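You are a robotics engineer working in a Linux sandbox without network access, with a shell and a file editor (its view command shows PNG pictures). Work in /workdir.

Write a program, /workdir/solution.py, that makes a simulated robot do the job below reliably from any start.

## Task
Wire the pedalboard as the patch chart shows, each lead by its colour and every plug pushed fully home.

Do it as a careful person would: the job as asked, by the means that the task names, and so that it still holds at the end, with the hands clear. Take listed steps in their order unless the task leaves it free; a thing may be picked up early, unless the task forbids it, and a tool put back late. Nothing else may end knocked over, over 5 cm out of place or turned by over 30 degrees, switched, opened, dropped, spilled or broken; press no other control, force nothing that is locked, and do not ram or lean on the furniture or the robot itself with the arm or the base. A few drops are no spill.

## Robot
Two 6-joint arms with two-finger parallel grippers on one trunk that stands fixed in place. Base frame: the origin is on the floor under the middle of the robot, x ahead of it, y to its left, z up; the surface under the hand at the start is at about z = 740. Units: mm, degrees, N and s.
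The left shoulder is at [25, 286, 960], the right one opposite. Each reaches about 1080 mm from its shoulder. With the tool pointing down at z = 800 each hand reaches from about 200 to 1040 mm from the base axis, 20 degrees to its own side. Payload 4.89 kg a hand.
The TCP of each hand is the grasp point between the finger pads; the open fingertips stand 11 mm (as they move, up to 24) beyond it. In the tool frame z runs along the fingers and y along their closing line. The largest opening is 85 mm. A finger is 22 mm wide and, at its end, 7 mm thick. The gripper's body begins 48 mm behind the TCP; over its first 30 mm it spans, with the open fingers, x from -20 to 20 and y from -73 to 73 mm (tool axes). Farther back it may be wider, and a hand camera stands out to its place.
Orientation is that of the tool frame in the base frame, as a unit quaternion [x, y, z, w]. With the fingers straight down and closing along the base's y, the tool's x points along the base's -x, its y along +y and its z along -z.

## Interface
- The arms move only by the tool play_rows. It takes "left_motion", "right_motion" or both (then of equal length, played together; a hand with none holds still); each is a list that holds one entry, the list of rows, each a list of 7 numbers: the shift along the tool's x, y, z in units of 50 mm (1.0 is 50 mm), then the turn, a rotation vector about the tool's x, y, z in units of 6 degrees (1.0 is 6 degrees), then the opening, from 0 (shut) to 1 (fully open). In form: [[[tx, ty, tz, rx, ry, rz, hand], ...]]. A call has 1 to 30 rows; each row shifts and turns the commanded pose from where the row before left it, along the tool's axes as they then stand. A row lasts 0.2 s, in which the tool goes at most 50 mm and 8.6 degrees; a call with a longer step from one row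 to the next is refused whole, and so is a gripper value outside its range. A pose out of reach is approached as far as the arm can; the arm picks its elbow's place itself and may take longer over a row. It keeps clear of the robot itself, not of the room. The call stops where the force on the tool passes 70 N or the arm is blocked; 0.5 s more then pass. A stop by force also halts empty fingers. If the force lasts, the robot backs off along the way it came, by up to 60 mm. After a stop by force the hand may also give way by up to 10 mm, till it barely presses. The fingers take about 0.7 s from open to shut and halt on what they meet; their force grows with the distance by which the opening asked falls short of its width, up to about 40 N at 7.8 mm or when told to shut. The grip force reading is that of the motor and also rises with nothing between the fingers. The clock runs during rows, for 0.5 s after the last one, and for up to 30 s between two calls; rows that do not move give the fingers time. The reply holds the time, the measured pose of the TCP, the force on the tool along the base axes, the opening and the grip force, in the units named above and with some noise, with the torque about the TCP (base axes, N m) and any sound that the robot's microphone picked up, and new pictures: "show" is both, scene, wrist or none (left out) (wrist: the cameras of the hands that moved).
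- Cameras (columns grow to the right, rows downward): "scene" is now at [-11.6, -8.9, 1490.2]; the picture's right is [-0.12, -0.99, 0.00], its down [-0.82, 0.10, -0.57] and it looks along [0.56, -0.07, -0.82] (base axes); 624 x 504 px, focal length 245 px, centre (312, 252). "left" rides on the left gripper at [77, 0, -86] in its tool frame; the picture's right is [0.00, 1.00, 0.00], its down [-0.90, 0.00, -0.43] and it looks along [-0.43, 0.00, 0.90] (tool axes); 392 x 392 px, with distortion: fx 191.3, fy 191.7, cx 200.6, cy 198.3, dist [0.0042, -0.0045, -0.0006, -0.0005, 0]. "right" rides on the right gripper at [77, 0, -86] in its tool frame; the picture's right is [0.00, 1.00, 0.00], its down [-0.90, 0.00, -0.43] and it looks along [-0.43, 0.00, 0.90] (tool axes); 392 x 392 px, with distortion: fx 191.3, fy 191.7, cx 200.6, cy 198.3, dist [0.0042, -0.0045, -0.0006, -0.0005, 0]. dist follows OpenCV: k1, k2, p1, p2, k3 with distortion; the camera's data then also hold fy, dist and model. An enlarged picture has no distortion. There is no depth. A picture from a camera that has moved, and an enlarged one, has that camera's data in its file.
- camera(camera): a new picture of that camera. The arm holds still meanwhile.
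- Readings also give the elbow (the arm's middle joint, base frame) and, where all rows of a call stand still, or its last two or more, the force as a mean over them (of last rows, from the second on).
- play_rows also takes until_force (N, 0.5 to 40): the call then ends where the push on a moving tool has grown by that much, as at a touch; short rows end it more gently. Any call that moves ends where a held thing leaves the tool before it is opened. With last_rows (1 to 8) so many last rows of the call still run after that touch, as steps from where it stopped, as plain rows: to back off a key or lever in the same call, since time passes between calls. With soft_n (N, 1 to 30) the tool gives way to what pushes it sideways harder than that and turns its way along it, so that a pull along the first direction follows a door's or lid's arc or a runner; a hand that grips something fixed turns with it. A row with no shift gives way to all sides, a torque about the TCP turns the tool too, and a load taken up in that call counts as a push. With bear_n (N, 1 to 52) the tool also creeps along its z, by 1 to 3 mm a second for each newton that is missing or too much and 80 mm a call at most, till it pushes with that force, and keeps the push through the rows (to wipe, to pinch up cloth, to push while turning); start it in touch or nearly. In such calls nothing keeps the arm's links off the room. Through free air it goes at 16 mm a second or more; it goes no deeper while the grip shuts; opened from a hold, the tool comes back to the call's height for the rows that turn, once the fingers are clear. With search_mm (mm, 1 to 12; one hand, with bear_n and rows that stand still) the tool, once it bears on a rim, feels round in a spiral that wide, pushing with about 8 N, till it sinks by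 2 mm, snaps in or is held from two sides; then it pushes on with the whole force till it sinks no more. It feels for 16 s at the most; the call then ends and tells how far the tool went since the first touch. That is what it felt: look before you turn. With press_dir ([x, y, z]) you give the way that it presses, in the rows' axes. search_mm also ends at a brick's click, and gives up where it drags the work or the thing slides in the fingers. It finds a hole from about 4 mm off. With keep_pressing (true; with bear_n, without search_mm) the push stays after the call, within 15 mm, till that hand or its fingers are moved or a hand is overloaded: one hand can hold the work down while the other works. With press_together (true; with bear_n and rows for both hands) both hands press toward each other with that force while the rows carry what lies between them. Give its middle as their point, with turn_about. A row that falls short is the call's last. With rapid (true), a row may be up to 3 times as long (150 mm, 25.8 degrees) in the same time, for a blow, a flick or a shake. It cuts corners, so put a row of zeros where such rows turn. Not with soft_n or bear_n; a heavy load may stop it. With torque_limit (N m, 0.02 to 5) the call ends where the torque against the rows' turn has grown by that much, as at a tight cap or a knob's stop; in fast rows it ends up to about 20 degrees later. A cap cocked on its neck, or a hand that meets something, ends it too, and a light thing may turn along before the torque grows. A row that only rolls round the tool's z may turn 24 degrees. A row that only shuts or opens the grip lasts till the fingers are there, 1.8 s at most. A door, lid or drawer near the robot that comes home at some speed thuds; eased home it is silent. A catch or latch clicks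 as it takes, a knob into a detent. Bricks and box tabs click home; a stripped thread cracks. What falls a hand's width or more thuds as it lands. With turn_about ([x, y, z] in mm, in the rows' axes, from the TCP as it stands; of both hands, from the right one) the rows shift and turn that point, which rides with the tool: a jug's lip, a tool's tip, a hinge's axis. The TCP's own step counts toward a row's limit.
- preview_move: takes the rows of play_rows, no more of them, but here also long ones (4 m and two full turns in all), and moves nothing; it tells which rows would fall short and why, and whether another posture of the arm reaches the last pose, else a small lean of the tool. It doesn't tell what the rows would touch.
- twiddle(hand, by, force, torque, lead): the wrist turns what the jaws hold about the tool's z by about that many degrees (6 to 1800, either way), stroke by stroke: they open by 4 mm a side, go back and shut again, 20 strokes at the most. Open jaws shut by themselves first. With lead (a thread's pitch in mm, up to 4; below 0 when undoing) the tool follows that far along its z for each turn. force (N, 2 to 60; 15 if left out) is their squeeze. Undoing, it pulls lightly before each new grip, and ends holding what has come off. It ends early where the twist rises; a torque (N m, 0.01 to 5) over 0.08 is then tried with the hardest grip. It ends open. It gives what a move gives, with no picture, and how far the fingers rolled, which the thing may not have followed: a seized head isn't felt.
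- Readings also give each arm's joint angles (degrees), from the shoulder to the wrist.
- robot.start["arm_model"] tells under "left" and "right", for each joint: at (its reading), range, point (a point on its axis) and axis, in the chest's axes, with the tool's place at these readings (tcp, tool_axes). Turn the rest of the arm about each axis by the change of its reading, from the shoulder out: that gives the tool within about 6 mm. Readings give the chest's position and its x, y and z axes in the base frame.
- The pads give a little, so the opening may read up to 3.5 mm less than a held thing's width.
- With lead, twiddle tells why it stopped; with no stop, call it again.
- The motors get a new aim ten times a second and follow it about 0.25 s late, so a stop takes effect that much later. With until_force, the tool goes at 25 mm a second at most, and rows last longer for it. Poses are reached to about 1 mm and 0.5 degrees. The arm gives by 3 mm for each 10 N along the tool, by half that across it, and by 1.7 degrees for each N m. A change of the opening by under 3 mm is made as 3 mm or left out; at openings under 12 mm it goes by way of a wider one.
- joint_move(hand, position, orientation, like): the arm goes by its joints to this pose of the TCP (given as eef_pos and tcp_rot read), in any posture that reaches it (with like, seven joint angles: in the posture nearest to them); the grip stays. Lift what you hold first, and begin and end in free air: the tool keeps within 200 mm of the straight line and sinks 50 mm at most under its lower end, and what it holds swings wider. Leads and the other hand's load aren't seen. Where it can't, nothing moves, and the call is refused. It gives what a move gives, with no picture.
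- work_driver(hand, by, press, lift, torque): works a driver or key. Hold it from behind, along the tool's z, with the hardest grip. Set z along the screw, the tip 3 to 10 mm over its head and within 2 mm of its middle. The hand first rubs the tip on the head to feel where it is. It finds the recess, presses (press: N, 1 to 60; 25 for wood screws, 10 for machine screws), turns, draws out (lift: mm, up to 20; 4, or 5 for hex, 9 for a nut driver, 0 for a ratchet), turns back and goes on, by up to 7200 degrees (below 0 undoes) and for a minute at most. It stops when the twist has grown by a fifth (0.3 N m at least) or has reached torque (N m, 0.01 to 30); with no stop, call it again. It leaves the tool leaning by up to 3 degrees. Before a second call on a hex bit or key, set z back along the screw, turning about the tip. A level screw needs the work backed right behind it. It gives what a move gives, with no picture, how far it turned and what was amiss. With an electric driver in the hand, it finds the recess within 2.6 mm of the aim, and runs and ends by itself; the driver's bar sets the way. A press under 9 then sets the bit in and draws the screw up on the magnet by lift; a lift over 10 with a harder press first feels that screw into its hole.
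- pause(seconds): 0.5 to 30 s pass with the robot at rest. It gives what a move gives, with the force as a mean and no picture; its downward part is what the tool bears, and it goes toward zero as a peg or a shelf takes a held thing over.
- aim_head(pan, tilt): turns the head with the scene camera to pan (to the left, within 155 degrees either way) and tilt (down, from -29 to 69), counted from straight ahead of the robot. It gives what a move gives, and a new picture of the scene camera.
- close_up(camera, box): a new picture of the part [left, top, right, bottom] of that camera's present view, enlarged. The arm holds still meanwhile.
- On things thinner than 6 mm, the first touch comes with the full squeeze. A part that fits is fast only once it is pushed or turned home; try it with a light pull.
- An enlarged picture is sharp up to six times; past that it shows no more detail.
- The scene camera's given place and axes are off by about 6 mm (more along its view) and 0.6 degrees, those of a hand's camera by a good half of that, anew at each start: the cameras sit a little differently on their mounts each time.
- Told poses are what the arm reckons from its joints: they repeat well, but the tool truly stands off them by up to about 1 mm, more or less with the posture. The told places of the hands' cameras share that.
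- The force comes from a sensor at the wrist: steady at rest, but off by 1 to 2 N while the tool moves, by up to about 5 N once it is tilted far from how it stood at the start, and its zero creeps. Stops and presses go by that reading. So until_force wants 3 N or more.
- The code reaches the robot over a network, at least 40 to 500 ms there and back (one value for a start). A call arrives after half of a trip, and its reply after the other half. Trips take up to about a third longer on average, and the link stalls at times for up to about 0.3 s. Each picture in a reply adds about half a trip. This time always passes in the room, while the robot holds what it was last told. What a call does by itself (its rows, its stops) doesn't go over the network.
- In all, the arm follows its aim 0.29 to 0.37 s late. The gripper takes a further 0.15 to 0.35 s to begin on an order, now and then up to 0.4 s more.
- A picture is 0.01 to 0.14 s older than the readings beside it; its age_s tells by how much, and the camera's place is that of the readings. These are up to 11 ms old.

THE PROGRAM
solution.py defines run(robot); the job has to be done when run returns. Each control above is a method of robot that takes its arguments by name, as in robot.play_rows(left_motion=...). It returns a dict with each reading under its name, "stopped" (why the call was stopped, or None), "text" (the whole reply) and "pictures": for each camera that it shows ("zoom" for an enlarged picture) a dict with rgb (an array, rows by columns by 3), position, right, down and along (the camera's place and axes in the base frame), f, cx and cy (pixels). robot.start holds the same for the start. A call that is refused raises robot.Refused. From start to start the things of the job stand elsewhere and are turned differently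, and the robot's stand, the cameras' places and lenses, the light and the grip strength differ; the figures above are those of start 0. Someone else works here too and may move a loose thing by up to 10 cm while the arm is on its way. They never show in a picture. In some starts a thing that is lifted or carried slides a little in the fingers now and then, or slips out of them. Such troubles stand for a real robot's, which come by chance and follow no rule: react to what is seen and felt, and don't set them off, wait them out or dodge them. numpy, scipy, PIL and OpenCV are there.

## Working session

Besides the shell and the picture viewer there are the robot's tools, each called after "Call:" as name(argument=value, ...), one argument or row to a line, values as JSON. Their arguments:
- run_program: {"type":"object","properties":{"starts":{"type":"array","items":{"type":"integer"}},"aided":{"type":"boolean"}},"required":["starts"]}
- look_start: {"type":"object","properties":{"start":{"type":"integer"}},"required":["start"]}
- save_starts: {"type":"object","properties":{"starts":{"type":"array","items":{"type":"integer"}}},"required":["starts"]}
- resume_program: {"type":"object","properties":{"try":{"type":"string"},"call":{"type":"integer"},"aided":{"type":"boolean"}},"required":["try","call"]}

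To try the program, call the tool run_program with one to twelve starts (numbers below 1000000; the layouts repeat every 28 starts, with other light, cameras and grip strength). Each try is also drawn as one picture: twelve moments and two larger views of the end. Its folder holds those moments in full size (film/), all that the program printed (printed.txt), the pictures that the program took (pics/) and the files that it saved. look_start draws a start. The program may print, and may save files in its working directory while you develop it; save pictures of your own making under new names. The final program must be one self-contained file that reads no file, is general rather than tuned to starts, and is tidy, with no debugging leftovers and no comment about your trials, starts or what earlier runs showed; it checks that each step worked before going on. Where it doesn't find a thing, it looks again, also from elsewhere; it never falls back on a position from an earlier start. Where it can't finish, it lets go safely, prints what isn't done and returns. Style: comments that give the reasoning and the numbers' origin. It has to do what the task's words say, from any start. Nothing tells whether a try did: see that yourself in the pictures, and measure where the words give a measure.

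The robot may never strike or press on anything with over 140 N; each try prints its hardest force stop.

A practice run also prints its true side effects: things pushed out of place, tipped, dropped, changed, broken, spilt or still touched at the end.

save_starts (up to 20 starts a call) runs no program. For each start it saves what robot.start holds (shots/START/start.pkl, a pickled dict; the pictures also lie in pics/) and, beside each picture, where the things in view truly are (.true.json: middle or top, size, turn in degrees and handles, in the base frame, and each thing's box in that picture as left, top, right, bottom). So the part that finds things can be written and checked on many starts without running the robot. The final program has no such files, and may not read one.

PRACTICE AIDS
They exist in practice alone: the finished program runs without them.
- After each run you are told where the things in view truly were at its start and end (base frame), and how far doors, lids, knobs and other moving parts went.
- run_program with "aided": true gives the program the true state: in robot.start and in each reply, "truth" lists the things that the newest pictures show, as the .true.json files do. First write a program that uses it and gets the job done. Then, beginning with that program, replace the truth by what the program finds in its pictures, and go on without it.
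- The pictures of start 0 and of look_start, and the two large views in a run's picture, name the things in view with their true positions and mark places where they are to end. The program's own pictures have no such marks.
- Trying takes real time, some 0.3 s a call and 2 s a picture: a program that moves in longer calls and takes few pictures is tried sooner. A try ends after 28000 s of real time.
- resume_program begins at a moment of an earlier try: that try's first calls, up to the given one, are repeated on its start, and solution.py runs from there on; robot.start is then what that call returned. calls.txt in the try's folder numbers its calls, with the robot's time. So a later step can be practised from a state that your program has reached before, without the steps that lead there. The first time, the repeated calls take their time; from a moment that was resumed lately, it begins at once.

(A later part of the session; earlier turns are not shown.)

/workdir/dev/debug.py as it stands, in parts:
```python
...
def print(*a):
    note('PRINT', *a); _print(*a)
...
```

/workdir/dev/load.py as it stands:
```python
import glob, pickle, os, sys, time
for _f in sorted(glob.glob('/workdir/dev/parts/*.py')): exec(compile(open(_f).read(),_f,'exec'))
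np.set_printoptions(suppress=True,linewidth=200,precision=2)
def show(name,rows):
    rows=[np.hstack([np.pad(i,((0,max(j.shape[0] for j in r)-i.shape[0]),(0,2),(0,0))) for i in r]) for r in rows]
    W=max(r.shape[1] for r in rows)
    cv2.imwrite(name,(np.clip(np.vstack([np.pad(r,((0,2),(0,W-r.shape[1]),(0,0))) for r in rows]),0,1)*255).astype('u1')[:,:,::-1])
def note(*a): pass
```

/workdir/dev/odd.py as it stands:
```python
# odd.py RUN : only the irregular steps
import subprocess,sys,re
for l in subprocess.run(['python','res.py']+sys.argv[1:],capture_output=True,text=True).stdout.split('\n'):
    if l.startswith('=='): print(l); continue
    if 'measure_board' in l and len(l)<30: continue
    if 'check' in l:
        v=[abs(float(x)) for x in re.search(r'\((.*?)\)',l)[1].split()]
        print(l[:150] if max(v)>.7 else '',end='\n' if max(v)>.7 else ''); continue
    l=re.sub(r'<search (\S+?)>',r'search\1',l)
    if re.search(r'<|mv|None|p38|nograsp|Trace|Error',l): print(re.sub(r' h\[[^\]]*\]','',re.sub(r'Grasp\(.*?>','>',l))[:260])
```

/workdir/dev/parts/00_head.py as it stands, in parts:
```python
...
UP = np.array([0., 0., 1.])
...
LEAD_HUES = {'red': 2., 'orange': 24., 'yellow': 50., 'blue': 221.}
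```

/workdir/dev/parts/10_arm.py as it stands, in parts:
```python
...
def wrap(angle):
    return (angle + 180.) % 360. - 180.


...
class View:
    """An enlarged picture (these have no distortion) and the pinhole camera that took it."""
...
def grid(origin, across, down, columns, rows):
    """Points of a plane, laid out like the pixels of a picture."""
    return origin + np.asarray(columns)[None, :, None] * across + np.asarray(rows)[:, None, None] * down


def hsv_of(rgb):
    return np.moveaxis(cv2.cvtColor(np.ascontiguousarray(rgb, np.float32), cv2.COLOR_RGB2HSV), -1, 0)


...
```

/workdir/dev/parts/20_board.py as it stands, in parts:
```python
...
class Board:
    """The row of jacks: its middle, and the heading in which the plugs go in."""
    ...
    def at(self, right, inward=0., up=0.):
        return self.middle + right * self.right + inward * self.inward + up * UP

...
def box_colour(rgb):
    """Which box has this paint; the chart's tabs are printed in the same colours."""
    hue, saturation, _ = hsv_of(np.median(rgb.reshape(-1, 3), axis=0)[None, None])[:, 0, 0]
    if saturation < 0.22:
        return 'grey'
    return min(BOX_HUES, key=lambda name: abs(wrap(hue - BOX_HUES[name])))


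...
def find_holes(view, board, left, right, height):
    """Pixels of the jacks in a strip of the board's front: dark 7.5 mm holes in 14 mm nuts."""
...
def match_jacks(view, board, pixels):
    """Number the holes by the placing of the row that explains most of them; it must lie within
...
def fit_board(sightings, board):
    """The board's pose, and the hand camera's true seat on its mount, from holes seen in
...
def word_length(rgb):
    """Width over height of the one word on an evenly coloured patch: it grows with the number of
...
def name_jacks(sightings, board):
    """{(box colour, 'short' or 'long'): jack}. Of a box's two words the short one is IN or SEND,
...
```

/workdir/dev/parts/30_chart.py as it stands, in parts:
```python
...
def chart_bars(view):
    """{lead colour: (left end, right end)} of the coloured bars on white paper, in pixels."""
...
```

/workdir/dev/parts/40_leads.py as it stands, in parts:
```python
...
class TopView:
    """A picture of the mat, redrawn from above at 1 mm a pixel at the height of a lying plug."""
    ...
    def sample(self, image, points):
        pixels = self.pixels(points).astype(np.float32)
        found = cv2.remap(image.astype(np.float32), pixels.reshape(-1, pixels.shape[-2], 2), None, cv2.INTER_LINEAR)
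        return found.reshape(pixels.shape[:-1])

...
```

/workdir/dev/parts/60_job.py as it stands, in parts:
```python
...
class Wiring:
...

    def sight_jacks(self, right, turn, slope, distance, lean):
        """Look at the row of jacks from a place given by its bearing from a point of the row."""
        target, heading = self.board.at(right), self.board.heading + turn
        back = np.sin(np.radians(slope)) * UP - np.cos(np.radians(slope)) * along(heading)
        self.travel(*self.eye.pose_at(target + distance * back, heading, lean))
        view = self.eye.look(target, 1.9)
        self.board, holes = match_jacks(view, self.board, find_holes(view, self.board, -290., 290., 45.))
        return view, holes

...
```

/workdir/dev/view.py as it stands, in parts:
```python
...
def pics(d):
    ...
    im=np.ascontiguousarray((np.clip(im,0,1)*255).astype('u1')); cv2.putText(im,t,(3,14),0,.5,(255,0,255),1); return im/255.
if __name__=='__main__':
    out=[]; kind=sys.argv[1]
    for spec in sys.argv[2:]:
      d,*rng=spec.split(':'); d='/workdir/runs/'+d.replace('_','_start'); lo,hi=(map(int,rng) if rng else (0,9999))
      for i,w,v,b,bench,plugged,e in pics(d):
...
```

Call:
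run_program(
  starts=[106,102,96,93,99,110,109,107,98,105,84,87],
  aided=true,
)

```text
start 106: the program ran to its end; ended at 1161 s after 338 calls; force stops 0; side effects: none; picture: runs/020_start106/film.png
truly, at the start (base frame, mm): red patch lead middle [594.0, -167.0, 747.0]; red patch plug middle [636.0, -56.0, 747.0], turned 164.0 degrees; red patch plug middle [675.0, -85.0, 748.0], turned 129.0 degrees; yellow patch lead middle [733.0, -350.0, 749.0]; yellow patch plug middle [772.0, -239.0, 747.0], turned 164.0 degrees; yellow patch plug middle [795.0, -252.0, 748.0], turned 140.0 degrees; blue patch lead middle [499.0, -123.0, 743.0]; blue patch plug middle [517.0, -3.0, 747.0], turned -20.0 degrees; blue patch plug middle [551.0, -16.0, 747.0], turned -15.0 degrees; white patch lead middle [722.0, -329.0, 746.0]; white patch plug middle [827.0, -287.0, 749.0], turned 121.0 degrees; white patch plug middle [841.0, -311.0, 747.0], turned 95.0 degrees; orange patch lead middle [608.0, -222.0, 743.0]; orange patch plug middle [677.0, -123.0, 747.0], turned -47.0 degrees; orange patch plug middle [710.0, -158.0, 747.0], turned -47.0 degrees; pedalboard middle [822.0, -30.0, 780.0], turned -47.0 degrees
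truly, at the end (base frame, mm): red patch lead middle [677.0, -138.0, 762.0]; red patch plug middle [691.0, 4.0, 784.0], turned -47.0 degrees; red patch plug middle [819.0, -135.0, 784.0], turned -48.0 degrees; yellow patch lead middle [782.0, -264.0, 768.0]; yellow patch plug middle [845.0, -164.0, 784.0], turned 133.0 degrees; yellow patch plug middle [884.0, -206.0, 784.0], turned 132.0 degrees; blue patch lead middle [767.0, -211.0, 779.0]; blue patch plug middle [909.0, -233.0, 784.0], turned -48.0 degrees; blue patch plug middle [755.0, -66.0, 784.0], turned -47.0 degrees; white patch lead middle [636.0, -71.0, 782.0]; white patch plug middle [627.0, 74.0, 784.0], turned 132.0 degrees; white patch plug middle [781.0, -93.0, 784.0], turned 132.0 degrees; orange patch lead middle [598.0, -65.0, 763.0]; orange patch plug middle [653.0, 46.0, 784.0], turned -47.0 degrees; orange patch plug middle [717.0, -23.0, 784.0], turned -48.0 degrees; pedalboard middle [824.0, -29.0, 780.0], turned -47.0 degrees
Setback: stopped beside the plug.
Setback: the plug sits too aslant in the fingers.
All leads are plugged as the chart shows, and seen fully home.

start 102: the program ran to its end; ended at 818 s after 290 calls; force stops 0; side effects: none; picture: runs/020_start102/film.png
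truly, at the start (base frame, mm): red patch lead middle [571.0, 27.0, 743.0]; red patch plug middle [635.0, 131.0, 747.0], turned -43.0 degrees; red patch plug middle [670.0, 99.0, 747.0], turned -43.0 degrees; yellow patch lead middle [716.0, -86.0, 744.0]; yellow patch plug middle [806.0, -4.0, 747.0], turned -60.0 degrees; yellow patch plug middle [830.0, -47.0, 747.0], turned -61.0 degrees; blue patch lead middle [480.0, 133.0, 743.0]; blue patch plug middle [565.0, 219.0, 747.0], turned -56.0 degrees; blue patch plug middle [592.0, 180.0, 747.0], turned -56.0 degrees; white patch lead middle [897.0, -234.0, 743.0]; white patch plug middle [923.0, -115.0, 747.0], turned -24.0 degrees; white patch plug middle [966.0, -134.0, 747.0], turned -24.0 degrees; orange patch lead middle [653.0, -76.0, 744.0]; orange patch plug middle [701.0, 37.0, 747.0], turned -34.0 degrees; orange patch plug middle [740.0, 6.0, 747.0], turned -33.0 degrees
truly, at the end (base frame, mm): red patch lead middle [713.0, 61.0, 764.0]; red patch plug middle [728.0, 190.0, 784.0], turned -45.0 degrees; red patch plug middle [862.0, 56.0, 784.0], turned -45.0 degrees; yellow patch lead middle [812.0, 4.0, 767.0]; yellow patch plug middle [889.0, 29.0, 784.0], turned -45.0 degrees; yellow patch plug middle [929.0, -11.0, 784.0], turned -46.0 degrees; blue patch lead middle [814.0, -19.0, 774.0]; blue patch plug middle [956.0, -38.0, 784.0], turned -45.0 degrees; blue patch plug middle [795.0, 123.0, 784.0], turned -45.0 degrees; white patch lead middle [679.0, 112.0, 781.0]; white patch plug middle [822.0, 96.0, 784.0], turned -45.0 degrees; white patch plug middle [660.0, 257.0, 784.0], turned -45.0 degrees; orange patch lead middle [715.0, 101.0, 772.0]; orange patch plug middle [687.0,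 230.0, 784.0], turned -45.0 degrees; orange patch plug middle [754.0, 162.0, 784.0], turned -44.0 degrees; pedalboard middle [861.0, 163.0, 780.0], turned -45.0 degrees
Setback: stopped with the plug in hand.
All leads are plugged as the chart shows, and seen fully home.

start 96: the program ran to its end; ended at 978 s after 328 calls; force stops 0; side effects: none; picture: runs/020_start96/film.png
truly, at the start (base frame, mm): red patch lead middle [550.0, 10.0, 743.0]; red patch plug middle [635.0, 96.0, 747.0], turned -56.0 degrees; red patch plug middle [662.0, 56.0, 747.0], turned -56.0 degrees; yellow patch lead middle [719.0, -190.0, 745.0]; yellow patch plug middle [741.0, -71.0, 747.0], turned -21.0 degrees; yellow patch plug middle [783.0, -87.0, 747.0], turned -25.0 degrees; blue patch lead middle [532.0, 158.0, 743.0]; blue patch plug middle [577.0, 271.0, 747.0], turned -33.0 degrees; blue patch plug middle [617.0, 244.0, 747.0], turned -33.0 degrees; white patch lead middle [763.0, -204.0, 748.0]; white patch plug middle [876.0, -165.0, 747.0], turned 113.0 degrees; white patch plug middle [875.0, -224.0, 748.0], turned 73.0 degrees; orange patch lead middle [617.0, -73.0, 743.0]; orange patch plug middle [688.0, 25.0, 747.0], turned -47.0 degrees; orange patch plug middle [721.0, -10.0, 747.0], turned -47.0 degrees; patch chart middle [961.0, 253.0, 963.0], turned -45.0 degrees
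truly, at the end (base frame, mm): red patch lead middle [700.0, -17.0, 764.0]; red patch plug middle [718.0, 119.0, 784.0], turned -47.0 degrees; red patch plug middle [848.0, -21.0, 784.0], turned -47.0 degrees; yellow patch lead middle [788.0, -112.0, 779.0]; yellow patch plug middle [874.0, -49.0, 784.0], turned -47.0 degrees; yellow patch plug middle [912.0, -90.0, 784.0], turned -47.0 degrees; blue patch lead middle [833.0, -98.0, 787.0]; blue patch plug middle [783.0, 49.0, 784.0], turned -47.0 degrees; blue patch plug middle [938.0, -118.0, 784.0], turned 133.0 degrees; white patch lead middle [674.0, 55.0, 774.0]; white patch plug middle [809.0, 21.0, 784.0], turned 132.0 degrees; white patch plug middle [654.0, 188.0, 784.0], turned 133.0 degrees; orange patch lead middle [624.0, 53.0, 761.0]; orange patch plug middle [680.0, 160.0, 784.0], turned -47.0 degrees; orange patch plug middle [744.0, 91.0, 784.0], turned -47.0 degrees; pedalboard middle [851.0, 86.0, 780.0], turned -47.0 degrees
Setback: stopped with the plug in hand.
Setback: the fingers shut to 0.0 mm.
Setback: stopped beside the plug.
All leads are plugged as the chart shows, and seen fully home.

start 93: the program ran to its end; ended at 892 s after 306 calls; force stops 0; side effects: none; picture: runs/020_start93/film.png
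truly, at the start (base frame, mm): red patch lead middle [510.0, -100.0, 743.0]; red patch plug middle [555.0, 12.0, 747.0], turned -33.0 degrees; red patch plug middle [595.0, -14.0, 747.0], turned -33.0 degrees; yellow patch lead middle [634.0, -219.0, 744.0]; yellow patch plug middle [709.0, -123.0, 747.0], turned -46.0 degrees; yellow patch plug middle [739.0, -160.0, 747.0], turned -52.0 degrees; blue patch lead middle [406.0, -29.0, 743.0]; blue patch plug middle [481.0, 65.0, 747.0], turned -50.0 degrees; blue patch plug middle [512.0, 29.0, 747.0], turned -50.0 degrees; white patch lead middle [664.0, -301.0, 743.0]; white patch plug middle [752.0, -217.0, 747.0], turned -57.0 degrees; white patch plug middle [778.0, -257.0, 747.0], turned -57.0 degrees; orange patch lead middle [597.0, -188.0, 744.0]; orange patch plug middle [630.0, -73.0, 747.0], turned -26.0 degrees; orange patch plug middle [656.0, -84.0, 747.0], turned -22.0 degrees; pedalboard middle [734.0, 55.0, 780.0], turned -43.0 degrees
truly, at the end (base frame, mm): red patch lead middle [598.0, -62.0, 762.0]; red patch plug middle [602.0, 81.0, 784.0], turned -43.0 degrees; red patch plug middle [740.0, -49.0, 784.0], turned -43.0 degrees; yellow patch lead middle [695.0, -97.0, 772.0]; yellow patch plug middle [768.0, -75.0, 784.0], turned -43.0 degrees; yellow patch plug middle [810.0, -114.0, 784.0], turned -44.0 degrees; blue patch lead middle [694.0, -126.0, 778.0]; blue patch plug middle [837.0, -140.0, 784.0], turned -44.0 degrees; blue patch plug middle [671.0, 16.0, 784.0], turned -43.0 degrees; white patch lead middle [555.0, 2.0, 781.0]; white patch plug middle [699.0, -10.0, 784.0], turned -43.0 degrees; white patch plug middle [533.0, 146.0, 784.0], turned -43.0 degrees; orange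 patch lead middle [572.0, -10.0, 766.0]; orange patch plug middle [560.0, 119.0, 784.0], turned -43.0 degrees; orange patch plug middle [630.0, 54.0, 784.0], turned -43.0 degrees; pedalboard middle [736.0, 57.0, 780.0], turned -43.0 degrees
All leads are plugged as the chart shows, and seen fully home.

start 99: the program ran to its end; ended at 768 s after 269 calls; force stops 0; side effects: none; picture: runs/020_start99/film.png
truly, at the start (base frame, mm): red patch lead middle [579.0, -105.0, 743.0]; red patch plug middle [608.0, 13.0, 747.0], turned -25.0 degrees; red patch plug middle [651.0, -7.0, 747.0], turned -25.0 degrees; yellow patch lead middle [705.0, -193.0, 743.0]; yellow patch plug middle [779.0, -97.0, 747.0], turned -49.0 degrees; yellow patch plug middle [810.0, -134.0, 747.0], turned -49.0 degrees; blue patch lead middle [447.0, -8.0, 743.0]; blue patch plug middle [528.0, 83.0, 747.0], turned -53.0 degrees; blue patch plug middle [557.0, 44.0, 747.0], turned -53.0 degrees; white patch lead middle [964.0, -273.0, 743.0]; white patch plug middle [1038.0, -177.0, 747.0], turned -26.0 degrees; orange patch lead middle [648.0, -137.0, 743.0]; orange patch plug middle [709.0, -33.0, 747.0], turned -42.0 degrees; orange patch plug middle [745.0, -65.0, 747.0], turned -42.0 degrees; pedalboard middle [809.0, 61.0, 780.0], turned -46.0 degrees; pointer knob middle [883.0, -473.0, 748.0], turned -15.0 degrees
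truly, at the end (base frame, mm): red patch lead middle [667.0, -52.0, 762.0]; red patch plug middle [677.0, 91.0, 784.0], turned -46.0 degrees; red patch plug middle [809.0, -45.0, 784.0], turned -46.0 degrees; yellow patch lead middle [771.0, -173.0, 763.0]; yellow patch plug middle [836.0, -72.0, 784.0], turned -46.0 degrees; yellow patch plug middle [876.0, -113.0, 784.0], turned -46.0 degrees; blue patch lead middle [759.0, -116.0, 780.0]; blue patch plug middle [902.0, -140.0, 784.0], turned -46.0 degrees; blue patch plug middle [743.0, 23.0, 784.0], turned -45.0 degrees; white patch lead middle [624.0, 11.0, 780.0]; white patch plug middle [769.0, -5.0, 784.0], turned -46.0 degrees; white patch plug middle [610.0, 159.0, 784.0], turned -46.0 degrees; orange patch lead middle [587.0, 17.0, 764.0]; orange patch plug middle [637.0, 132.0, 784.0], turned -46.0 degrees; orange patch plug middle [703.0, 64.0, 784.0], turned -46.0 degrees; pedalboard middle [810.0, 62.0, 780.0], turned -46.0 degrees
All leads are plugged as the chart shows, and seen fully home.

start 110: the program ran to its end; ended at 895 s after 298 calls; force stops 0; side effects: none; picture: runs/020_start110/film.png
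truly, at the start (base frame, mm): red patch lead middle [557.0, -55.0, 743.0]; red patch plug middle [592.0, 61.0, 747.0], turned -28.0 degrees; red patch plug middle [635.0, 38.0, 747.0], turned -28.0 degrees; yellow patch lead middle [689.0, -200.0, 744.0]; yellow patch plug middle [735.0, -92.0, 747.0], turned -36.0 degrees; yellow patch plug middle [777.0, -112.0, 747.0], turned -36.0 degrees; blue patch lead middle [468.0, 12.0, 743.0]; blue patch plug middle [502.0, 128.0, 747.0], turned -28.0 degrees; blue patch plug middle [544.0, 106.0, 747.0], turned -28.0 degrees; white patch lead middle [710.0, -238.0, 744.0]; white patch plug middle [809.0, -171.0, 747.0], turned -65.0 degrees; white patch plug middle [825.0, -202.0, 747.0], turned -63.0 degrees; orange patch lead middle [613.0, -123.0, 743.0]; orange patch plug middle [678.0, -21.0, 747.0], turned -44.0 degrees; orange patch plug middle [712.0, -54.0, 747.0], turned -44.0 degrees; patch chart middle [905.0, 240.0, 963.0], turned -44.0 degrees
truly, at the end (base frame, mm): red patch lead middle [644.0, -41.0, 761.0]; red patch plug middle [654.0, 101.0, 784.0], turned -45.0 degrees; red patch plug middle [787.0, -34.0, 784.0], turned -46.0 degrees; yellow patch lead middle [734.0, -89.0, 780.0]; yellow patch plug middle [814.0, -61.0, 784.0], turned -45.0 degrees; yellow patch plug middle [854.0, -102.0, 784.0], turned -46.0 degrees; blue patch lead middle [747.0, -93.0, 778.0]; blue patch plug middle [880.0, -129.0, 784.0], turned -46.0 degrees; blue patch plug middle [720.0, 33.0, 784.0], turned -45.0 degrees; white patch lead middle [632.0, 18.0, 781.0]; white patch plug middle [587.0, 168.0, 784.0], turned -44.0 degrees; white patch plug middle [747.0, 6.0, 784.0], turned -46.0 degrees; orange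 patch lead middle [561.0, 31.0, 763.0]; orange patch plug middle [614.0, 142.0, 784.0], turned -45.0 degrees; orange patch plug middle [680.0, 74.0, 784.0], turned -45.0 degrees; pedalboard middle [787.0, 73.0, 780.0], turned -45.0 degrees
Setback: stopped beside the plug.
Setback: stopped beside the plug.
Setback: stopped beside the plug.
Setback: stopped beside the plug.
All leads are plugged as the chart shows, and seen fully home.

start 109: the program ran to its end; ended at 677 s after 242 calls; force stops 0; side effects: none; picture: runs/020_start109/film.png
truly, at the start (base frame, mm): red patch lead middle [560.0, -83.0, 745.0]; red patch plug middle [610.0, 22.0, 748.0], turned 160.0 degrees; red patch plug middle [651.0, -8.0, 747.0], turned 125.0 degrees; yellow patch lead middle [738.0, -179.0, 743.0]; yellow patch plug middle [814.0, -84.0, 747.0], turned -50.0 degrees; yellow patch plug middle [845.0, -120.0, 747.0], turned -50.0 degrees; blue patch lead middle [487.0, 79.0, 743.0]; blue patch plug middle [572.0, 165.0, 747.0], turned -56.0 degrees; blue patch plug middle [599.0, 125.0, 747.0], turned -56.0 degrees; white patch lead middle [822.0, -252.0, 743.0]; white patch plug middle [918.0, -177.0, 747.0], turned -63.0 degrees; white patch plug middle [939.0, -220.0, 747.0], turned -63.0 degrees; orange patch lead middle [674.0, -104.0, 743.0]; orange patch plug middle [759.0, -16.0, 747.0], turned -52.0 degrees; orange patch plug middle [784.0, -56.0, 747.0], turned -58.0 degrees; pedalboard middle [841.0, 83.0, 780.0], turned -44.0 degrees
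truly, at the end (base frame, mm): red patch lead middle [719.0, -23.0, 777.0]; red patch plug middle [707.0, 109.0, 784.0], turned 137.0 degrees; red patch plug middle [843.0, -23.0, 784.0], turned 136.0 degrees; yellow patch lead middle [809.0, -152.0, 763.0]; yellow patch plug middle [871.0, -50.0, 784.0], turned -44.0 degrees; yellow patch plug middle [911.0, -89.0, 784.0], turned -44.0 degrees; blue patch lead middle [781.0, -96.0, 774.0]; blue patch plug middle [939.0, -116.0, 784.0], turned -45.0 degrees; blue patch plug middle [775.0, 43.0, 784.0], turned -44.0 degrees; white patch lead middle [658.0, 30.0, 777.0]; white patch plug middle [802.0, 17.0, 784.0], turned -44.0 degrees; white patch plug middle [639.0, 175.0, 784.0], turned -44.0 degrees; orange patch lead middle [617.0, 35.0, 763.0]; orange patch plug middle [666.0, 149.0, 784.0], turned -44.0 degrees; orange patch plug middle [734.0, 83.0, 784.0], turned -44.0 degrees; pedalboard middle [841.0, 84.0, 780.0], turned -44.0 degrees
All leads are plugged as the chart shows, and seen fully home.

start 107: the program ran to its end; ended at 699 s after 245 calls; force stops 0; side effects: none; picture: runs/020_start107/film.png
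truly, at the start (base frame, mm): red patch lead middle [527.0, -100.0, 743.0]; red patch plug middle [590.0, 3.0, 747.0], turned -43.0 degrees; red patch plug middle [626.0, -29.0, 747.0], turned -43.0 degrees; yellow patch lead middle [625.0, -219.0, 743.0]; yellow patch plug middle [724.0, -150.0, 747.0], turned -67.0 degrees; yellow patch plug middle [743.0, -194.0, 747.0], turned -67.0 degrees; blue patch lead middle [444.0, -47.0, 743.0]; blue patch plug middle [480.0, 69.0, 747.0], turned -29.0 degrees; blue patch plug middle [522.0, 46.0, 747.0], turned -29.0 degrees; white patch lead middle [726.0, -318.0, 743.0]; white patch plug middle [795.0, -218.0, 747.0], turned -46.0 degrees; white patch plug middle [828.0, -252.0, 747.0], turned -46.0 degrees; orange patch lead middle [575.0, -154.0, 743.0]; orange patch plug middle [654.0, -62.0, 747.0], turned -52.0 degrees; orange patch plug middle [684.0, -100.0, 747.0], turned -52.0 degrees; patch chart middle [925.0, 155.0, 963.0], turned -44.0 degrees
truly, at the end (base frame, mm): red patch lead middle [637.0, -101.0, 765.0]; red patch plug middle [652.0, 28.0, 784.0], turned -45.0 degrees; red patch plug middle [786.0, -106.0, 784.0], turned -46.0 degrees; yellow patch lead middle [732.0, -179.0, 781.0]; yellow patch plug middle [813.0, -133.0, 784.0], turned -45.0 degrees; yellow patch plug middle [853.0, -173.0, 784.0], turned -46.0 degrees; blue patch lead middle [726.0, -179.0, 785.0]; blue patch plug middle [880.0, -200.0, 784.0], turned -45.0 degrees; blue patch plug middle [719.0, -39.0, 784.0], turned -45.0 degrees; white patch lead middle [618.0, -63.0, 783.0]; white patch plug middle [746.0, -66.0, 784.0], turned -45.0 degrees; white patch plug middle [585.0, 95.0, 784.0], turned -45.0 degrees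; orange patch lead middle [603.0, -64.0, 769.0]; orange patch plug middle [612.0, 68.0, 784.0], turned -44.0 degrees; orange patch plug middle [679.0, 1.0, 784.0], turned -45.0 degrees; pedalboard middle [786.0, 1.0, 780.0], turned -45.0 degrees
All leads are plugged as the chart shows, and seen fully home.

start 98: the program ran to its end; ended at 932 s after 292 calls; force stops 0; side effects: none; picture: runs/020_start98/film.png
truly, at the start (base frame, mm): red patch lead middle [505.0, -7.0, 743.0]; red patch plug middle [594.0, 75.0, 747.0], turned -59.0 degrees; red patch plug middle [619.0, 34.0, 747.0], turned -59.0 degrees; yellow patch lead middle [686.0, -168.0, 743.0]; yellow patch plug middle [752.0, -66.0, 747.0], turned -45.0 degrees; yellow patch plug middle [786.0, -100.0, 747.0], turned -45.0 degrees; blue patch lead middle [427.0, 57.0, 743.0]; blue patch plug middle [499.0, 155.0, 747.0], turned -48.0 degrees; blue patch plug middle [531.0, 120.0, 747.0], turned -48.0 degrees; white patch lead middle [734.0, -229.0, 743.0]; white patch plug middle [803.0, -130.0, 747.0], turned -46.0 degrees; white patch plug middle [836.0, -164.0, 747.0], turned -46.0 degrees; orange patch lead middle [560.0, -114.0, 743.0]; orange patch plug middle [632.0, -16.0, 747.0], turned -47.0 degrees; orange patch plug middle [664.0, -51.0, 747.0], turned -47.0 degrees; pedalboard middle [801.0, 66.0, 780.0], turned -44.0 degrees
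truly, at the end (base frame, mm): red patch lead middle [660.0, -49.0, 763.0]; red patch plug middle [668.0, 92.0, 784.0], turned -44.0 degrees; red patch plug middle [803.0, -41.0, 784.0], turned -45.0 degrees; yellow patch lead middle [750.0, -115.0, 783.0]; yellow patch plug middle [830.0, -67.0, 784.0], turned -45.0 degrees; yellow patch plug middle [871.0, -107.0, 784.0], turned -45.0 degrees; blue patch lead middle [745.0, -115.0, 787.0]; blue patch plug middle [898.0, -134.0, 784.0], turned -45.0 degrees; blue patch plug middle [735.0, 26.0, 784.0], turned -44.0 degrees; white patch lead middle [637.0, 2.0, 785.0]; white patch plug middle [763.0, -1.0, 784.0], turned -44.0 degrees; white patch plug middle [600.0, 159.0, 784.0], turned -44.0 degrees; orange patch lead middle [582.0, 15.0, 762.0]; orange patch plug middle [627.0, 132.0, 784.0], turned -44.0 degrees; orange patch plug middle [695.0, 66.0, 784.0], turned -45.0 degrees; pedalboard middle [802.0, 66.0, 780.0], turned -44.0 degrees
All leads are plugged as the chart shows, and seen fully home.

start 105: the program ran to its end; ended at 704 s after 247 calls; force stops 0; side effects: none; picture: runs/020_start105/film.png
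truly, at the start (base frame, mm): red patch lead middle [517.0, -137.0, 744.0]; red patch plug middle [568.0, -25.0, 747.0], turned -37.0 degrees; red patch plug middle [605.0, -55.0, 747.0], turned -36.0 degrees; yellow patch lead middle [682.0, -293.0, 745.0]; yellow patch plug middle [703.0, -174.0, 747.0], turned -23.0 degrees; yellow patch plug middle [747.0, -191.0, 747.0], turned -22.0 degrees; blue patch lead middle [429.0, -43.0, 743.0]; blue patch plug middle [497.0, 57.0, 747.0], turned -46.0 degrees; blue patch plug middle [531.0, 23.0, 747.0], turned -46.0 degrees; white patch lead middle [711.0, -301.0, 746.0]; white patch plug middle [803.0, -222.0, 747.0], turned -59.0 degrees; white patch plug middle [824.0, -262.0, 747.0], turned -62.0 degrees; orange patch lead middle [564.0, -175.0, 745.0]; orange patch plug middle [641.0, -84.0, 747.0], turned -48.0 degrees; orange patch plug middle [672.0, -116.0, 747.0], turned -53.0 degrees; patch chart middle [946.0, 133.0, 963.0], turned -45.0 degrees
truly, at the end (base frame, mm): red patch lead middle [661.0, -99.0, 769.0]; red patch plug middle [656.0, 27.0, 784.0], turned 136.0 degrees; red patch plug middle [793.0, -105.0, 784.0], turned 135.0 degrees; yellow patch lead middle [738.0, -178.0, 779.0]; yellow patch plug middle [820.0, -132.0, 784.0], turned -45.0 degrees; yellow patch plug middle [860.0, -172.0, 784.0], turned -45.0 degrees; blue patch lead middle [733.0, -180.0, 781.0]; blue patch plug middle [888.0, -198.0, 784.0], turned -44.0 degrees; blue patch plug middle [725.0, -39.0, 784.0], turned -44.0 degrees; white patch lead middle [621.0, -65.0, 778.0]; white patch plug middle [752.0, -66.0, 784.0], turned -44.0 degrees; white patch plug middle [588.0, 93.0, 784.0], turned -43.0 degrees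; orange patch lead middle [594.0, -63.0, 762.0]; orange patch plug middle [615.0, 66.0, 784.0], turned -44.0 degrees; orange patch plug middle [684.0, 0.0, 784.0], turned -44.0 degrees; pedalboard middle [790.0, 1.0, 780.0], turned -44.0 degrees
All leads are plugged as the chart shows, and seen fully home.

start 84: the program ran to its end; ended at 97 s after 54 calls; force stops 0; side effects: none; picture: runs/020_start84/film.png
truly, at the start (base frame, mm): red patch lead middle [476.0, -45.0, 745.0]; red patch plug middle [574.0, 25.0, 747.0], turned -61.0 degrees; red patch plug middle [594.0, -15.0, 747.0], turned -66.0 degrees; yellow patch lead middle [712.0, -229.0, 745.0]; yellow patch plug middle [718.0, -108.0, 747.0], turned -12.0 degrees; yellow patch plug middle [764.0, -120.0, 747.0], turned -16.0 degrees; blue patch lead middle [475.0, -1.0, 743.0]; blue patch plug middle [508.0, 116.0, 747.0], turned -27.0 degrees; blue patch plug middle [551.0, 94.0, 747.0], turned -27.0 degrees; white patch lead middle [756.0, -285.0, 744.0]; white patch plug middle [830.0, -191.0, 747.0], turned -51.0 degrees; white patch plug middle [864.0, -226.0, 747.0], turned -50.0 degrees; orange patch lead middle [589.0, -105.0, 743.0]; orange patch plug middle [669.0, -14.0, 747.0], turned -53.0 degrees; orange patch plug middle [698.0, -53.0, 747.0], turned -53.0 degrees; pedalboard middle [788.0, 84.0, 780.0], turned -46.0 degrees
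truly, at the end (base frame, mm): red patch lead middle [476.0, -45.0, 745.0]; red patch plug middle [574.0, 25.0, 747.0], turned -61.0 degrees; red patch plug middle [594.0, -15.0, 747.0], turned -66.0 degrees; yellow patch lead middle [712.0, -229.0, 745.0]; yellow patch plug middle [718.0, -108.0, 747.0], turned -12.0 degrees; yellow patch plug middle [764.0, -120.0, 747.0], turned -16.0 degrees; blue patch lead middle [475.0, -1.0, 743.0]; blue patch plug middle [508.0, 116.0, 747.0], turned -27.0 degrees; blue patch plug middle [551.0, 94.0, 747.0], turned -27.0 degrees; white patch lead middle [756.0, -285.0, 744.0]; white patch plug middle [830.0, -191.0, 747.0], turned -51.0 degrees; white patch plug middle [864.0, -226.0, 747.0], turned -50.0 degrees; orange patch lead middle [589.0, -105.0, 743.0]; orange patch plug middle [669.0, -14.0, 747.0], turned -53.0 degrees; orange patch plug middle [698.0, -53.0, 747.0], turned -53.0 degrees; pedalboard middle [788.0, 84.0, 780.0], turned -46.0 degrees
Not done: the jacks were not all found and named. Plugs left out: all.

start 87: the program ran to its end; ended at 852 s after 273 calls; force stops 0; side effects: none; picture: runs/020_start87/film.png
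truly, at the start (base frame, mm): red patch lead middle [538.0, -102.0, 743.0]; red patch plug middle [631.0, -23.0, 747.0], turned -61.0 degrees; red patch plug middle [654.0, -65.0, 747.0], turned -61.0 degrees; yellow patch lead middle [758.0, -263.0, 743.0]; yellow patch plug middle [791.0, -146.0, 747.0], turned -27.0 degrees; yellow patch plug middle [834.0, -168.0, 747.0], turned -27.0 degrees; blue patch lead middle [519.0, -17.0, 743.0]; blue patch plug middle [600.0, 74.0, 747.0], turned -53.0 degrees; blue patch plug middle [629.0, 35.0, 747.0], turned -53.0 degrees; white patch lead middle [807.0, -381.0, 743.0]; white patch plug middle [829.0, -261.0, 747.0], turned -22.0 degrees; white patch plug middle [873.0, -279.0, 747.0], turned -22.0 degrees; orange patch lead middle [621.0, -170.0, 743.0]; orange patch plug middle [702.0, -79.0, 747.0], turned -53.0 degrees; orange patch plug middle [731.0, -118.0, 747.0], turned -53.0 degrees; pedalboard middle [858.0, -8.0, 780.0], turned -45.0 degrees
truly, at the end (base frame, mm): red patch lead middle [715.0, -121.0, 763.0]; red patch plug middle [724.0, 19.0, 784.0], turned -44.0 degrees; red patch plug middle [859.0, -114.0, 784.0], turned -45.0 degrees; yellow patch lead middle [804.0, -188.0, 782.0]; yellow patch plug middle [886.0, -141.0, 784.0], turned -45.0 degrees; yellow patch plug middle [927.0, -181.0, 784.0], turned -45.0 degrees; blue patch lead middle [799.0, -188.0, 784.0]; blue patch plug middle [954.0, -208.0, 784.0], turned -45.0 degrees; blue patch plug middle [792.0, -47.0, 784.0], turned -45.0 degrees; white patch lead middle [691.0, -72.0, 780.0]; white patch plug middle [819.0, -74.0, 784.0], turned -44.0 degrees; white patch plug middle [657.0, 86.0, 784.0], turned -44.0 degrees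; orange patch lead middle [637.0, -56.0, 761.0]; orange patch plug middle [684.0, 59.0, 784.0], turned -44.0 degrees; orange patch plug middle [751.0, -7.0, 784.0], turned -45.0 degrees; pedalboard middle [858.0, -7.0, 780.0], turned -45.0 degrees
All leads are plugged as the chart shows, and seen fully home.
```

```bash
cd /workdir/dev; timeout 100 python odd.py 020 | cut -c1-240; cat > t_name.py <<'E'
exec(open("view.py").read().split("if __name__")[0])
d='/workdir/runs/'+sys.argv[1].replace('_','_start')
P=[x for x in pics(d) if 'sight_jacks' in x[1]]
ims=[]
for g in range(0,len(P),5):
    S=[]
    for i,w,v,b,bench,plugged,e in P[g:g+5]:
        b2,h=match_jacks(v,b,find_holes(v,b,-290.,290.,45.)); S.append((v,h)); print(i,sorted(h),end='; ')
        if g==0: ims.append(v.rgb[::-1,::-1])
    board,mount,miss=fit_board(S,b2); print('\nmiss',miss,mount.round(2),name_jacks(S,board))
    fr=[]
    for box,offset in enumerate(Board.BOXES):
        views=[v for v,h in S if 2*box in h and 2*box+1 in h]
        if not views: print('none'); continue
        def front(right,hw,bottom,top,step=.25): return np.mean([v.sample(grid(board.at(right),board.right,UP,np.arange(-hw,hw,step),np.arange(bottom,top,step))) for v in views],axis=0)
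        c=front(offset,8.,-10.,5.)
        print(box,box_colour(c),hsv_of(np.median(c.reshape(-1,3),axis=0)[None,None])[:,0,0].round(2),[round(word_length(front(offset+s*17.,16.5,8.5,19.5)),2) for s in(-1,1)])
        fr.append(front(offset,40,-15,25)[::-1])
    if g==0: F=fr
show('t.png',[ims,F])
E
timeout 200 python t_name.py 020_84
```

```text
== 020_start84
 <Not done: the jacks were not all found and named. Plugs left out: all.> <cpu 4.4>  t= 96.5
== 020_start87
== 020_start93
#100 orange@[  8. -18.]/38/0.76 3 | nograsp <drag orange@[  7. -19.]/39/0.99 59.0 > <give way 2.6 1.6>
#118 orange@[ 27. -77.]/9/0.91 3 | L0 r5.0 dip10.4 j(-0.1,0.8) p33 d27.8 F21.5 p38! d30.8 F-4.5 mv[-0.8, 2.5, -0.6] <press 3 [10.2 -0.8  0.1]> p33S d29.2 F13.8
#152 red@[-52. -85.]/10/1.14 6 | L0 r5.0 E cov <snag> <give way -5.8 2.5> j(0.1,0.5) p33S d28.9 F17.5
#175 red@[-160.  -22.]/55/0.83 2 | nograsp <drag red@[-161.  -21.]/54/1.01 49.0 > <give way -0.7 3.6>
== 020_start96
#176 white@[ 173. -134.]/-85/0.82 0 | L0 r5.0 E <snag> <give way 6.6 2.1> <!! stopped with the plug in hand.> <lay down white@[ -0. -90.]/0/1.00> <give way 4.8 2.8>
#202 white@[-18. -91.]/53/0.77 0 <closer white@[-18. -91.]/53/0.77 white@[  4. -88.]/21/0.81 gone True> <closer white@[  4. -88.]/21/0.81 white@[  4. -84.]/24/0.78 gone False> | L0 r5.0 E cov <!! the fingers shut to 0.0 mm.>
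#217 white@[  72. -118.]/-58/0.99 0 | L0 r5.0 E cov <!! stopped beside the plug.>
#276 blue@[-233.  -20.]/38/0.99 9 | nograsp <drag blue@[-234.  -19.]/39/1.08 79.0 >
== 020_start98
#205 white@[195. -55.]/-34/1.10 0 | nograsp <drag white@[193. -55.]/-33/1.17 39.0 >
== 020_start99
#225 white@[239. -27.]/-37/1.15 0 | nograsp <drag white@[238. -27.]/-37/1.14 49.0 >
== 020_start102
#116 red@[ -90. -116.]/3/1.04 6 | L5 r5.0 E cov <snag> <give way -3.6 3.2> <!! stopped with the plug in hand.> <lay down red@[-168. -150.]/0/1.00> <give way 2.9 0.6>
#137 red@[-94. -84.]/20/1.11 6 | L5 r5.0 E <snag> <give way -6.6 0.9> dip-2.4 j(-0.2,1.6) p33S d28.2 F21.1
#162 red@[-203.  -28.]/61/1.06 2 | nograsp <drag red@[-204.  -27.]/61/1.07 59.0 >
#290 check -1.2 (-0.1 0.2 -0.1 1.1 -0.1 -0.2 -0.1 0.2 0.1 0.1) <All leads are plugged as the chart shows, and seen fully home.> <cpu 14.3>  t= 816.4
== 020_start105
== 020_start106
#125 red@[-82. -86.]/3/0.90 6 <closer red@[-82. -86.]/3/0.90 red@[-83. -84.]/5/0.80 gone False> | L0 r5.0 E cov j(0.4,1.3) p13! d11.9 F-2.1 p33S d28.6 F10.0
#171 white@[ 191. -104.]/-20/0.82 5 | L0 r-0.4 E <!! stopped beside the plug.>
#184 white@[ 200. -120.]/-53/1.01 5 | L0 r-3.1 <drag white@[ 200. -119.]/-53/1.15 119.0 >
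#205 white@[ 170. -146.]/42/0.88 5 | L0 r-5.2 E cov <drag white@[ 170. -144.]/44/1.06 99.0 >
#222 white@[ 134. -184.]/-7/0.90 5 | L0 r5.0 E cov dip-12.7 <!! the plug sits too aslant in the fingers.> <lay down white@[ -16. -100.]/0/1.00>
== 020_start107
== 020_start109
== 020_start110
#156 white@[210. -74.]/-16/1.12 5 | L0 r-1.5 <!! stopped beside the plug.>
#208 white@[225. -96.]/-13/1.13 5 | L0 r0.6 <!! stopped beside the plug.>
#220 white@[207. -75.]/-24/1.14 5 | L0 r0.9 E cov <!! stopped beside the plug.>
#255 white@[193. -74.]/-26/1.18 0 | L0 r5.0 E cov <!! stopped beside the plug.>
#268 white@[196. -87.]/-66/1.01 0 | L0 r5.0 dip8.2 j(0.0,0.3) p33 d30.0 F12.6 p38S d33.9 F14.8
7 [0, 1, 2, 3, 4, 5]; 9 [4, 5, 6, 7, 8, 9]; 14 [4, 5, 6, 7, 8]; 16 [1, 2, 3, 4, 5]; 18 [2, 3, 4, 5, 6, 7]; 
miss 0.07721858591320095 [-1.45  1.48 -3.83 -0.1   0.14  0.08] None
0 pink [322.34   0.42   0.42] [np.float64(1.31), np.float64(2.84)]
1 blue [202.69   0.26   0.42] [np.float64(3.74), np.float64(5.62)]
2 blue [203.56   0.66   0.6 ] [np.float64(1.35), np.float64(2.89)]
3 green [145.65   0.62   0.35] [np.float64(1.31), np.float64(2.92)]
4 brown [37.02  0.51  0.26] [np.float64(1.24), np.float64(2.89)]
24 [0, 1, 2, 3, 4, 5]; 26 [4, 5, 6, 7, 8, 9]; 31 [2, 3, 4, 5, 6, 7, 8]; 33 [1, 2, 3, 4, 5, 6, 7]; 35 [2, 3, 4, 5, 6, 7]; 
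miss 0.10629803721247826 [-1.63  0.4  -3.64 -0.15  0.16  0.06] None
0 pink [322.21   0.41   0.46] [np.float64(1.28), np.float64(2.83)]
1 blue [200.88   0.26   0.44] [np.float64(3.58), np.float64(5.62)]
2 blue [203.27   0.65   0.6 ] [np.float64(1.35), np.float64(2.97)]
3 green [147.15   0.61   0.34] [np.float64(1.34), np.float64(2.54)]
4 brown [36.49  0.52  0.24] [np.float64(1.22), np.float64(2.78)]
41 [0, 1, 2, 3, 4, 5]; 43 [4, 5, 6, 7, 8, 9]; 48 [4, 5, 6, 7, 8]; 50 [1, 2, 3, 4, 5]; 52 [2, 3, 4, 5, 6, 7]; 
miss 0.058746820227790826 [-2.28  0.35 -3.25 -0.18  0.3   0.02] None
0 pink [322.62   0.42   0.45] [np.float64(1.31), np.float64(2.81)]
1 blue [202.84   0.26   0.42] [np.float64(3.74), np.float64(5.95)]
2 blue [203.34   0.66   0.59] [np.float64(1.35), np.float64(2.97)]
3 green [143.21   0.6    0.36] [np.float64(1.28), np.float64(2.92)]
4 brown [36.88  0.51  0.25] [np.float64(1.24), np.float64(2.97)]
```

View /workdir/dev/t.png

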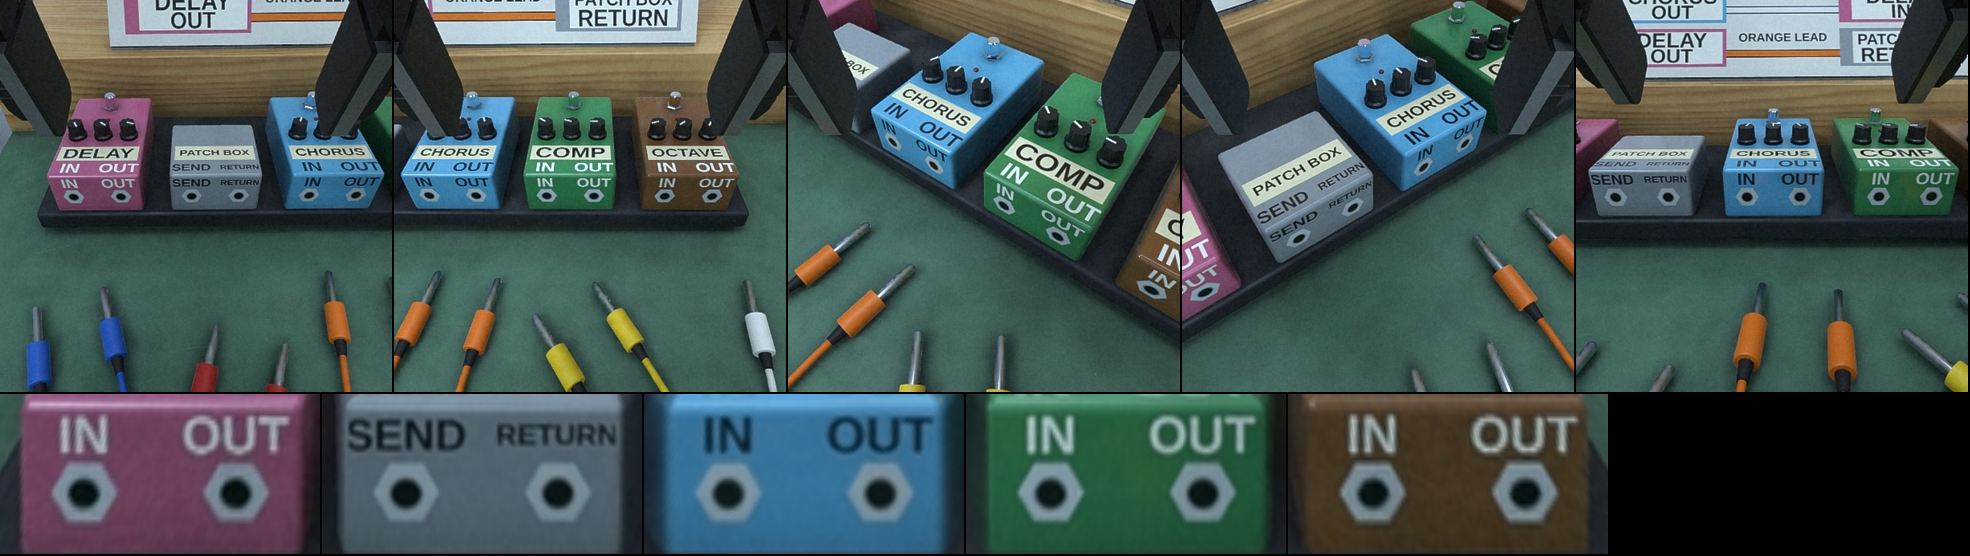

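```bash
cd /workdir/dev; cat load.py; cat > collect2.py <<'E'
# gathers the opening pictures of every logged try
exec(open("view.py").read().split("if __name__")[0])
out={}
for d in sorted(glob.glob('/workdir/runs/01[4-9]_start*')+glob.glob('/workdir/runs/0[2-9]*_start*')):
    if not os.path.exists(d+'/log.pkl') or d.split('/')[-1][:3] in('015','018','019'): continue
    L=pickle.load(open(d+'/log.pkl','rb')); r=dict(rough=[],sight=[],chart=[],survey=[])
    for e in L:
        z=e['reply']['pictures'].get('zoom')
        if z is None: continue
        w=[x.split(':')[0] for x in e['where']]
        k='rough' if 'find_board_roughly' in w else 'sight' if 'sight_jacks' in w else 'chart' if 'read_patch' in w else 'survey' if w[1:3]==['look_down','survey'] else None
        if k and len(r[k])<dict(rough=1,sight=5,chart=2,survey=1)[k]: r[k].append((z,e['state'],e['reply'].get('truth')))
    out[int(d.split('start')[-1])]=r
pickle.dump(out,open('open.pkl','wb')); print(len(out))
E
timeout 500 python collect2.py; cat > t_cast.py <<'E'
exec(open("load.py").read())
O=pickle.load(open('open.pkl','rb'))
def V(z,mount=np.zeros(6)):
    z=dict(z); z['rgb']=cv2.imdecode(z['rgb'],1); return View(z,mount)
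def hs(c): return hsv_of(np.median(c.reshape(-1,3),axis=0)[None,None])[:,0,0]
rows=[]
for s,r in sorted(O.items()):
    if not r['survey']: continue
    z,st,tr=r['survey'][0]; b=Board(*st[:2]); v=V(z,st[2]); top=TopView(v,b,b.at(0,-120),420,260,740.)
    v0=V(r['sight'][0][0],st[2])
    fr=lambda o:v0.sample(grid(b.at(o),b.right,UP,np.arange(-8,8,.5),np.arange(-10,5,.5)))
    g=np.median(fr(-95).reshape(-1,3),axis=0); mat=np.median(top.rgb[top.mat],axis=0)
    row=[s,g[0]/g[1],g[2]/g[1],mat[0]/mat[1],mat[2]/mat[1],*hs(fr(-95))[1:2],hs(fr(-190))[0],*hs(mat)[:2]]
    for c in ('red','orange','yellow','blue','white'):
        p=[t for t in tr if t['name']==c+' patch plug']
        px=np.vstack([v.sample(grid(np.array(t['centre']),b.right,b.inward,np.arange(-2,3.),np.arange(-2,3.))).reshape(-1,3) for t in p])
        h=hs(px); row.append(h[1] if c=='white' else wrap(h[0]-LEAD_HUES[c]))
    cv_=V(r['chart'][0][0]); bars=chart_bars(cv_); a,c=bars['red']; m=((a+c)/2).astype(int)
    patch_=cv_.rgb[m[1]+5:m[1]+12,m[0]-15:m[0]+15]; pp=np.percentile(patch_.reshape(-1,3),70,axis=0)
    row+=[pp[0]/pp[1],pp[2]/pp[1]]
    rows.append(row)
R=np.array(rows,float); np.set_printoptions(precision=2,suppress=True,linewidth=200)
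for n,c in zip('s gR gB matR matB greyS pinkH matH matS red orange yellow blue whiteS papR papB'.split(),R.T):
    print(n.ljust(7),np.percentile(c,[0,5,50,95,100]),'sd %.3f'%c.std(),int(R[c.argmin(),0]),int(R[c.argmax(),0]))
print(np.corrcoef(R[:,[1,2,3,4,14,15]].T))
E
timeout 500 python t_cast.py
```

```text
import glob, pickle, os, sys, time
for _f in sorted(glob.glob('/workdir/dev/parts/*.py')): exec(compile(open(_f).read(),_f,'exec'))
np.set_printoptions(suppress=True,linewidth=200,precision=2)
def show(name,rows):
    rows=[np.hstack([np.pad(i,((0,max(j.shape[0] for j in r)-i.shape[0]),(0,2),(0,0))) for i in r]) for r in rows]
    W=max(r.shape[1] for r in rows)
    cv2.imwrite(name,(np.clip(np.vstack([np.pad(r,((0,2),(0,W-r.shape[1]),(0,0))) for r in rows]),0,1)*255).astype('u1')[:,:,::-1])
def note(*a): pass
44
s       [  1.    4.1  61.  106.9 110. ] sd 38.323 1 110
gR      [0.85 0.88 0.92 0.97 1.02] sd 0.031 82 110
gB      [0.94 0.97 1.01 1.05 1.09] sd 0.029 109 82
matR    [0.69 0.71 0.76 0.79 0.83] sd 0.026 82 110
matB    [0.77 0.79 0.83 0.86 0.89] sd 0.024 109 82
greyS   [0.02 0.03 0.1  0.16 0.22] sd 0.039 24 82
pinkH   [327.47 333.57 339.06 344.6  347.53] sd 3.568 82 109
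matH    [105.64 117.85 138.81 150.32 158.5 ] sd 9.857 110 82
matS    [0.21 0.21 0.24 0.29 0.31] sd 0.023 24 82
red     [-1.77 -1.08  0.19  1.6   2.5 ] sd 0.830 13 109
orange  [-3.49 -3.01 -1.94  0.02  1.51] sd 0.999 106 82
yellow  [-7.68 -5.5  -2.78  0.88  2.98] sd 1.923 110 82
blue    [-1.33 -0.67  0.57  1.42  1.83] sd 0.697 8 74
whiteS  [0.   0.01 0.03 0.1  0.16] sd 0.031 74 110
papR    [0.94 0.96 1.01 1.05 1.09] sd 0.030 74 18
papB    [0.91 0.92 0.96 1.   1.02] sd 0.026 18 105
[[ 1.   -0.58  0.86 -0.66  0.13 -0.14]
 [-0.58  1.   -0.69  0.96 -0.4   0.51]
 [ 0.86 -0.69  1.   -0.68  0.22 -0.2 ]
 [-0.66  0.96 -0.68  1.   -0.37  0.5 ]
 [ 0.13 -0.4   0.22 -0.37  1.   -0.72]
 [-0.14  0.51 -0.2   0.5  -0.72  1.  ]]
```

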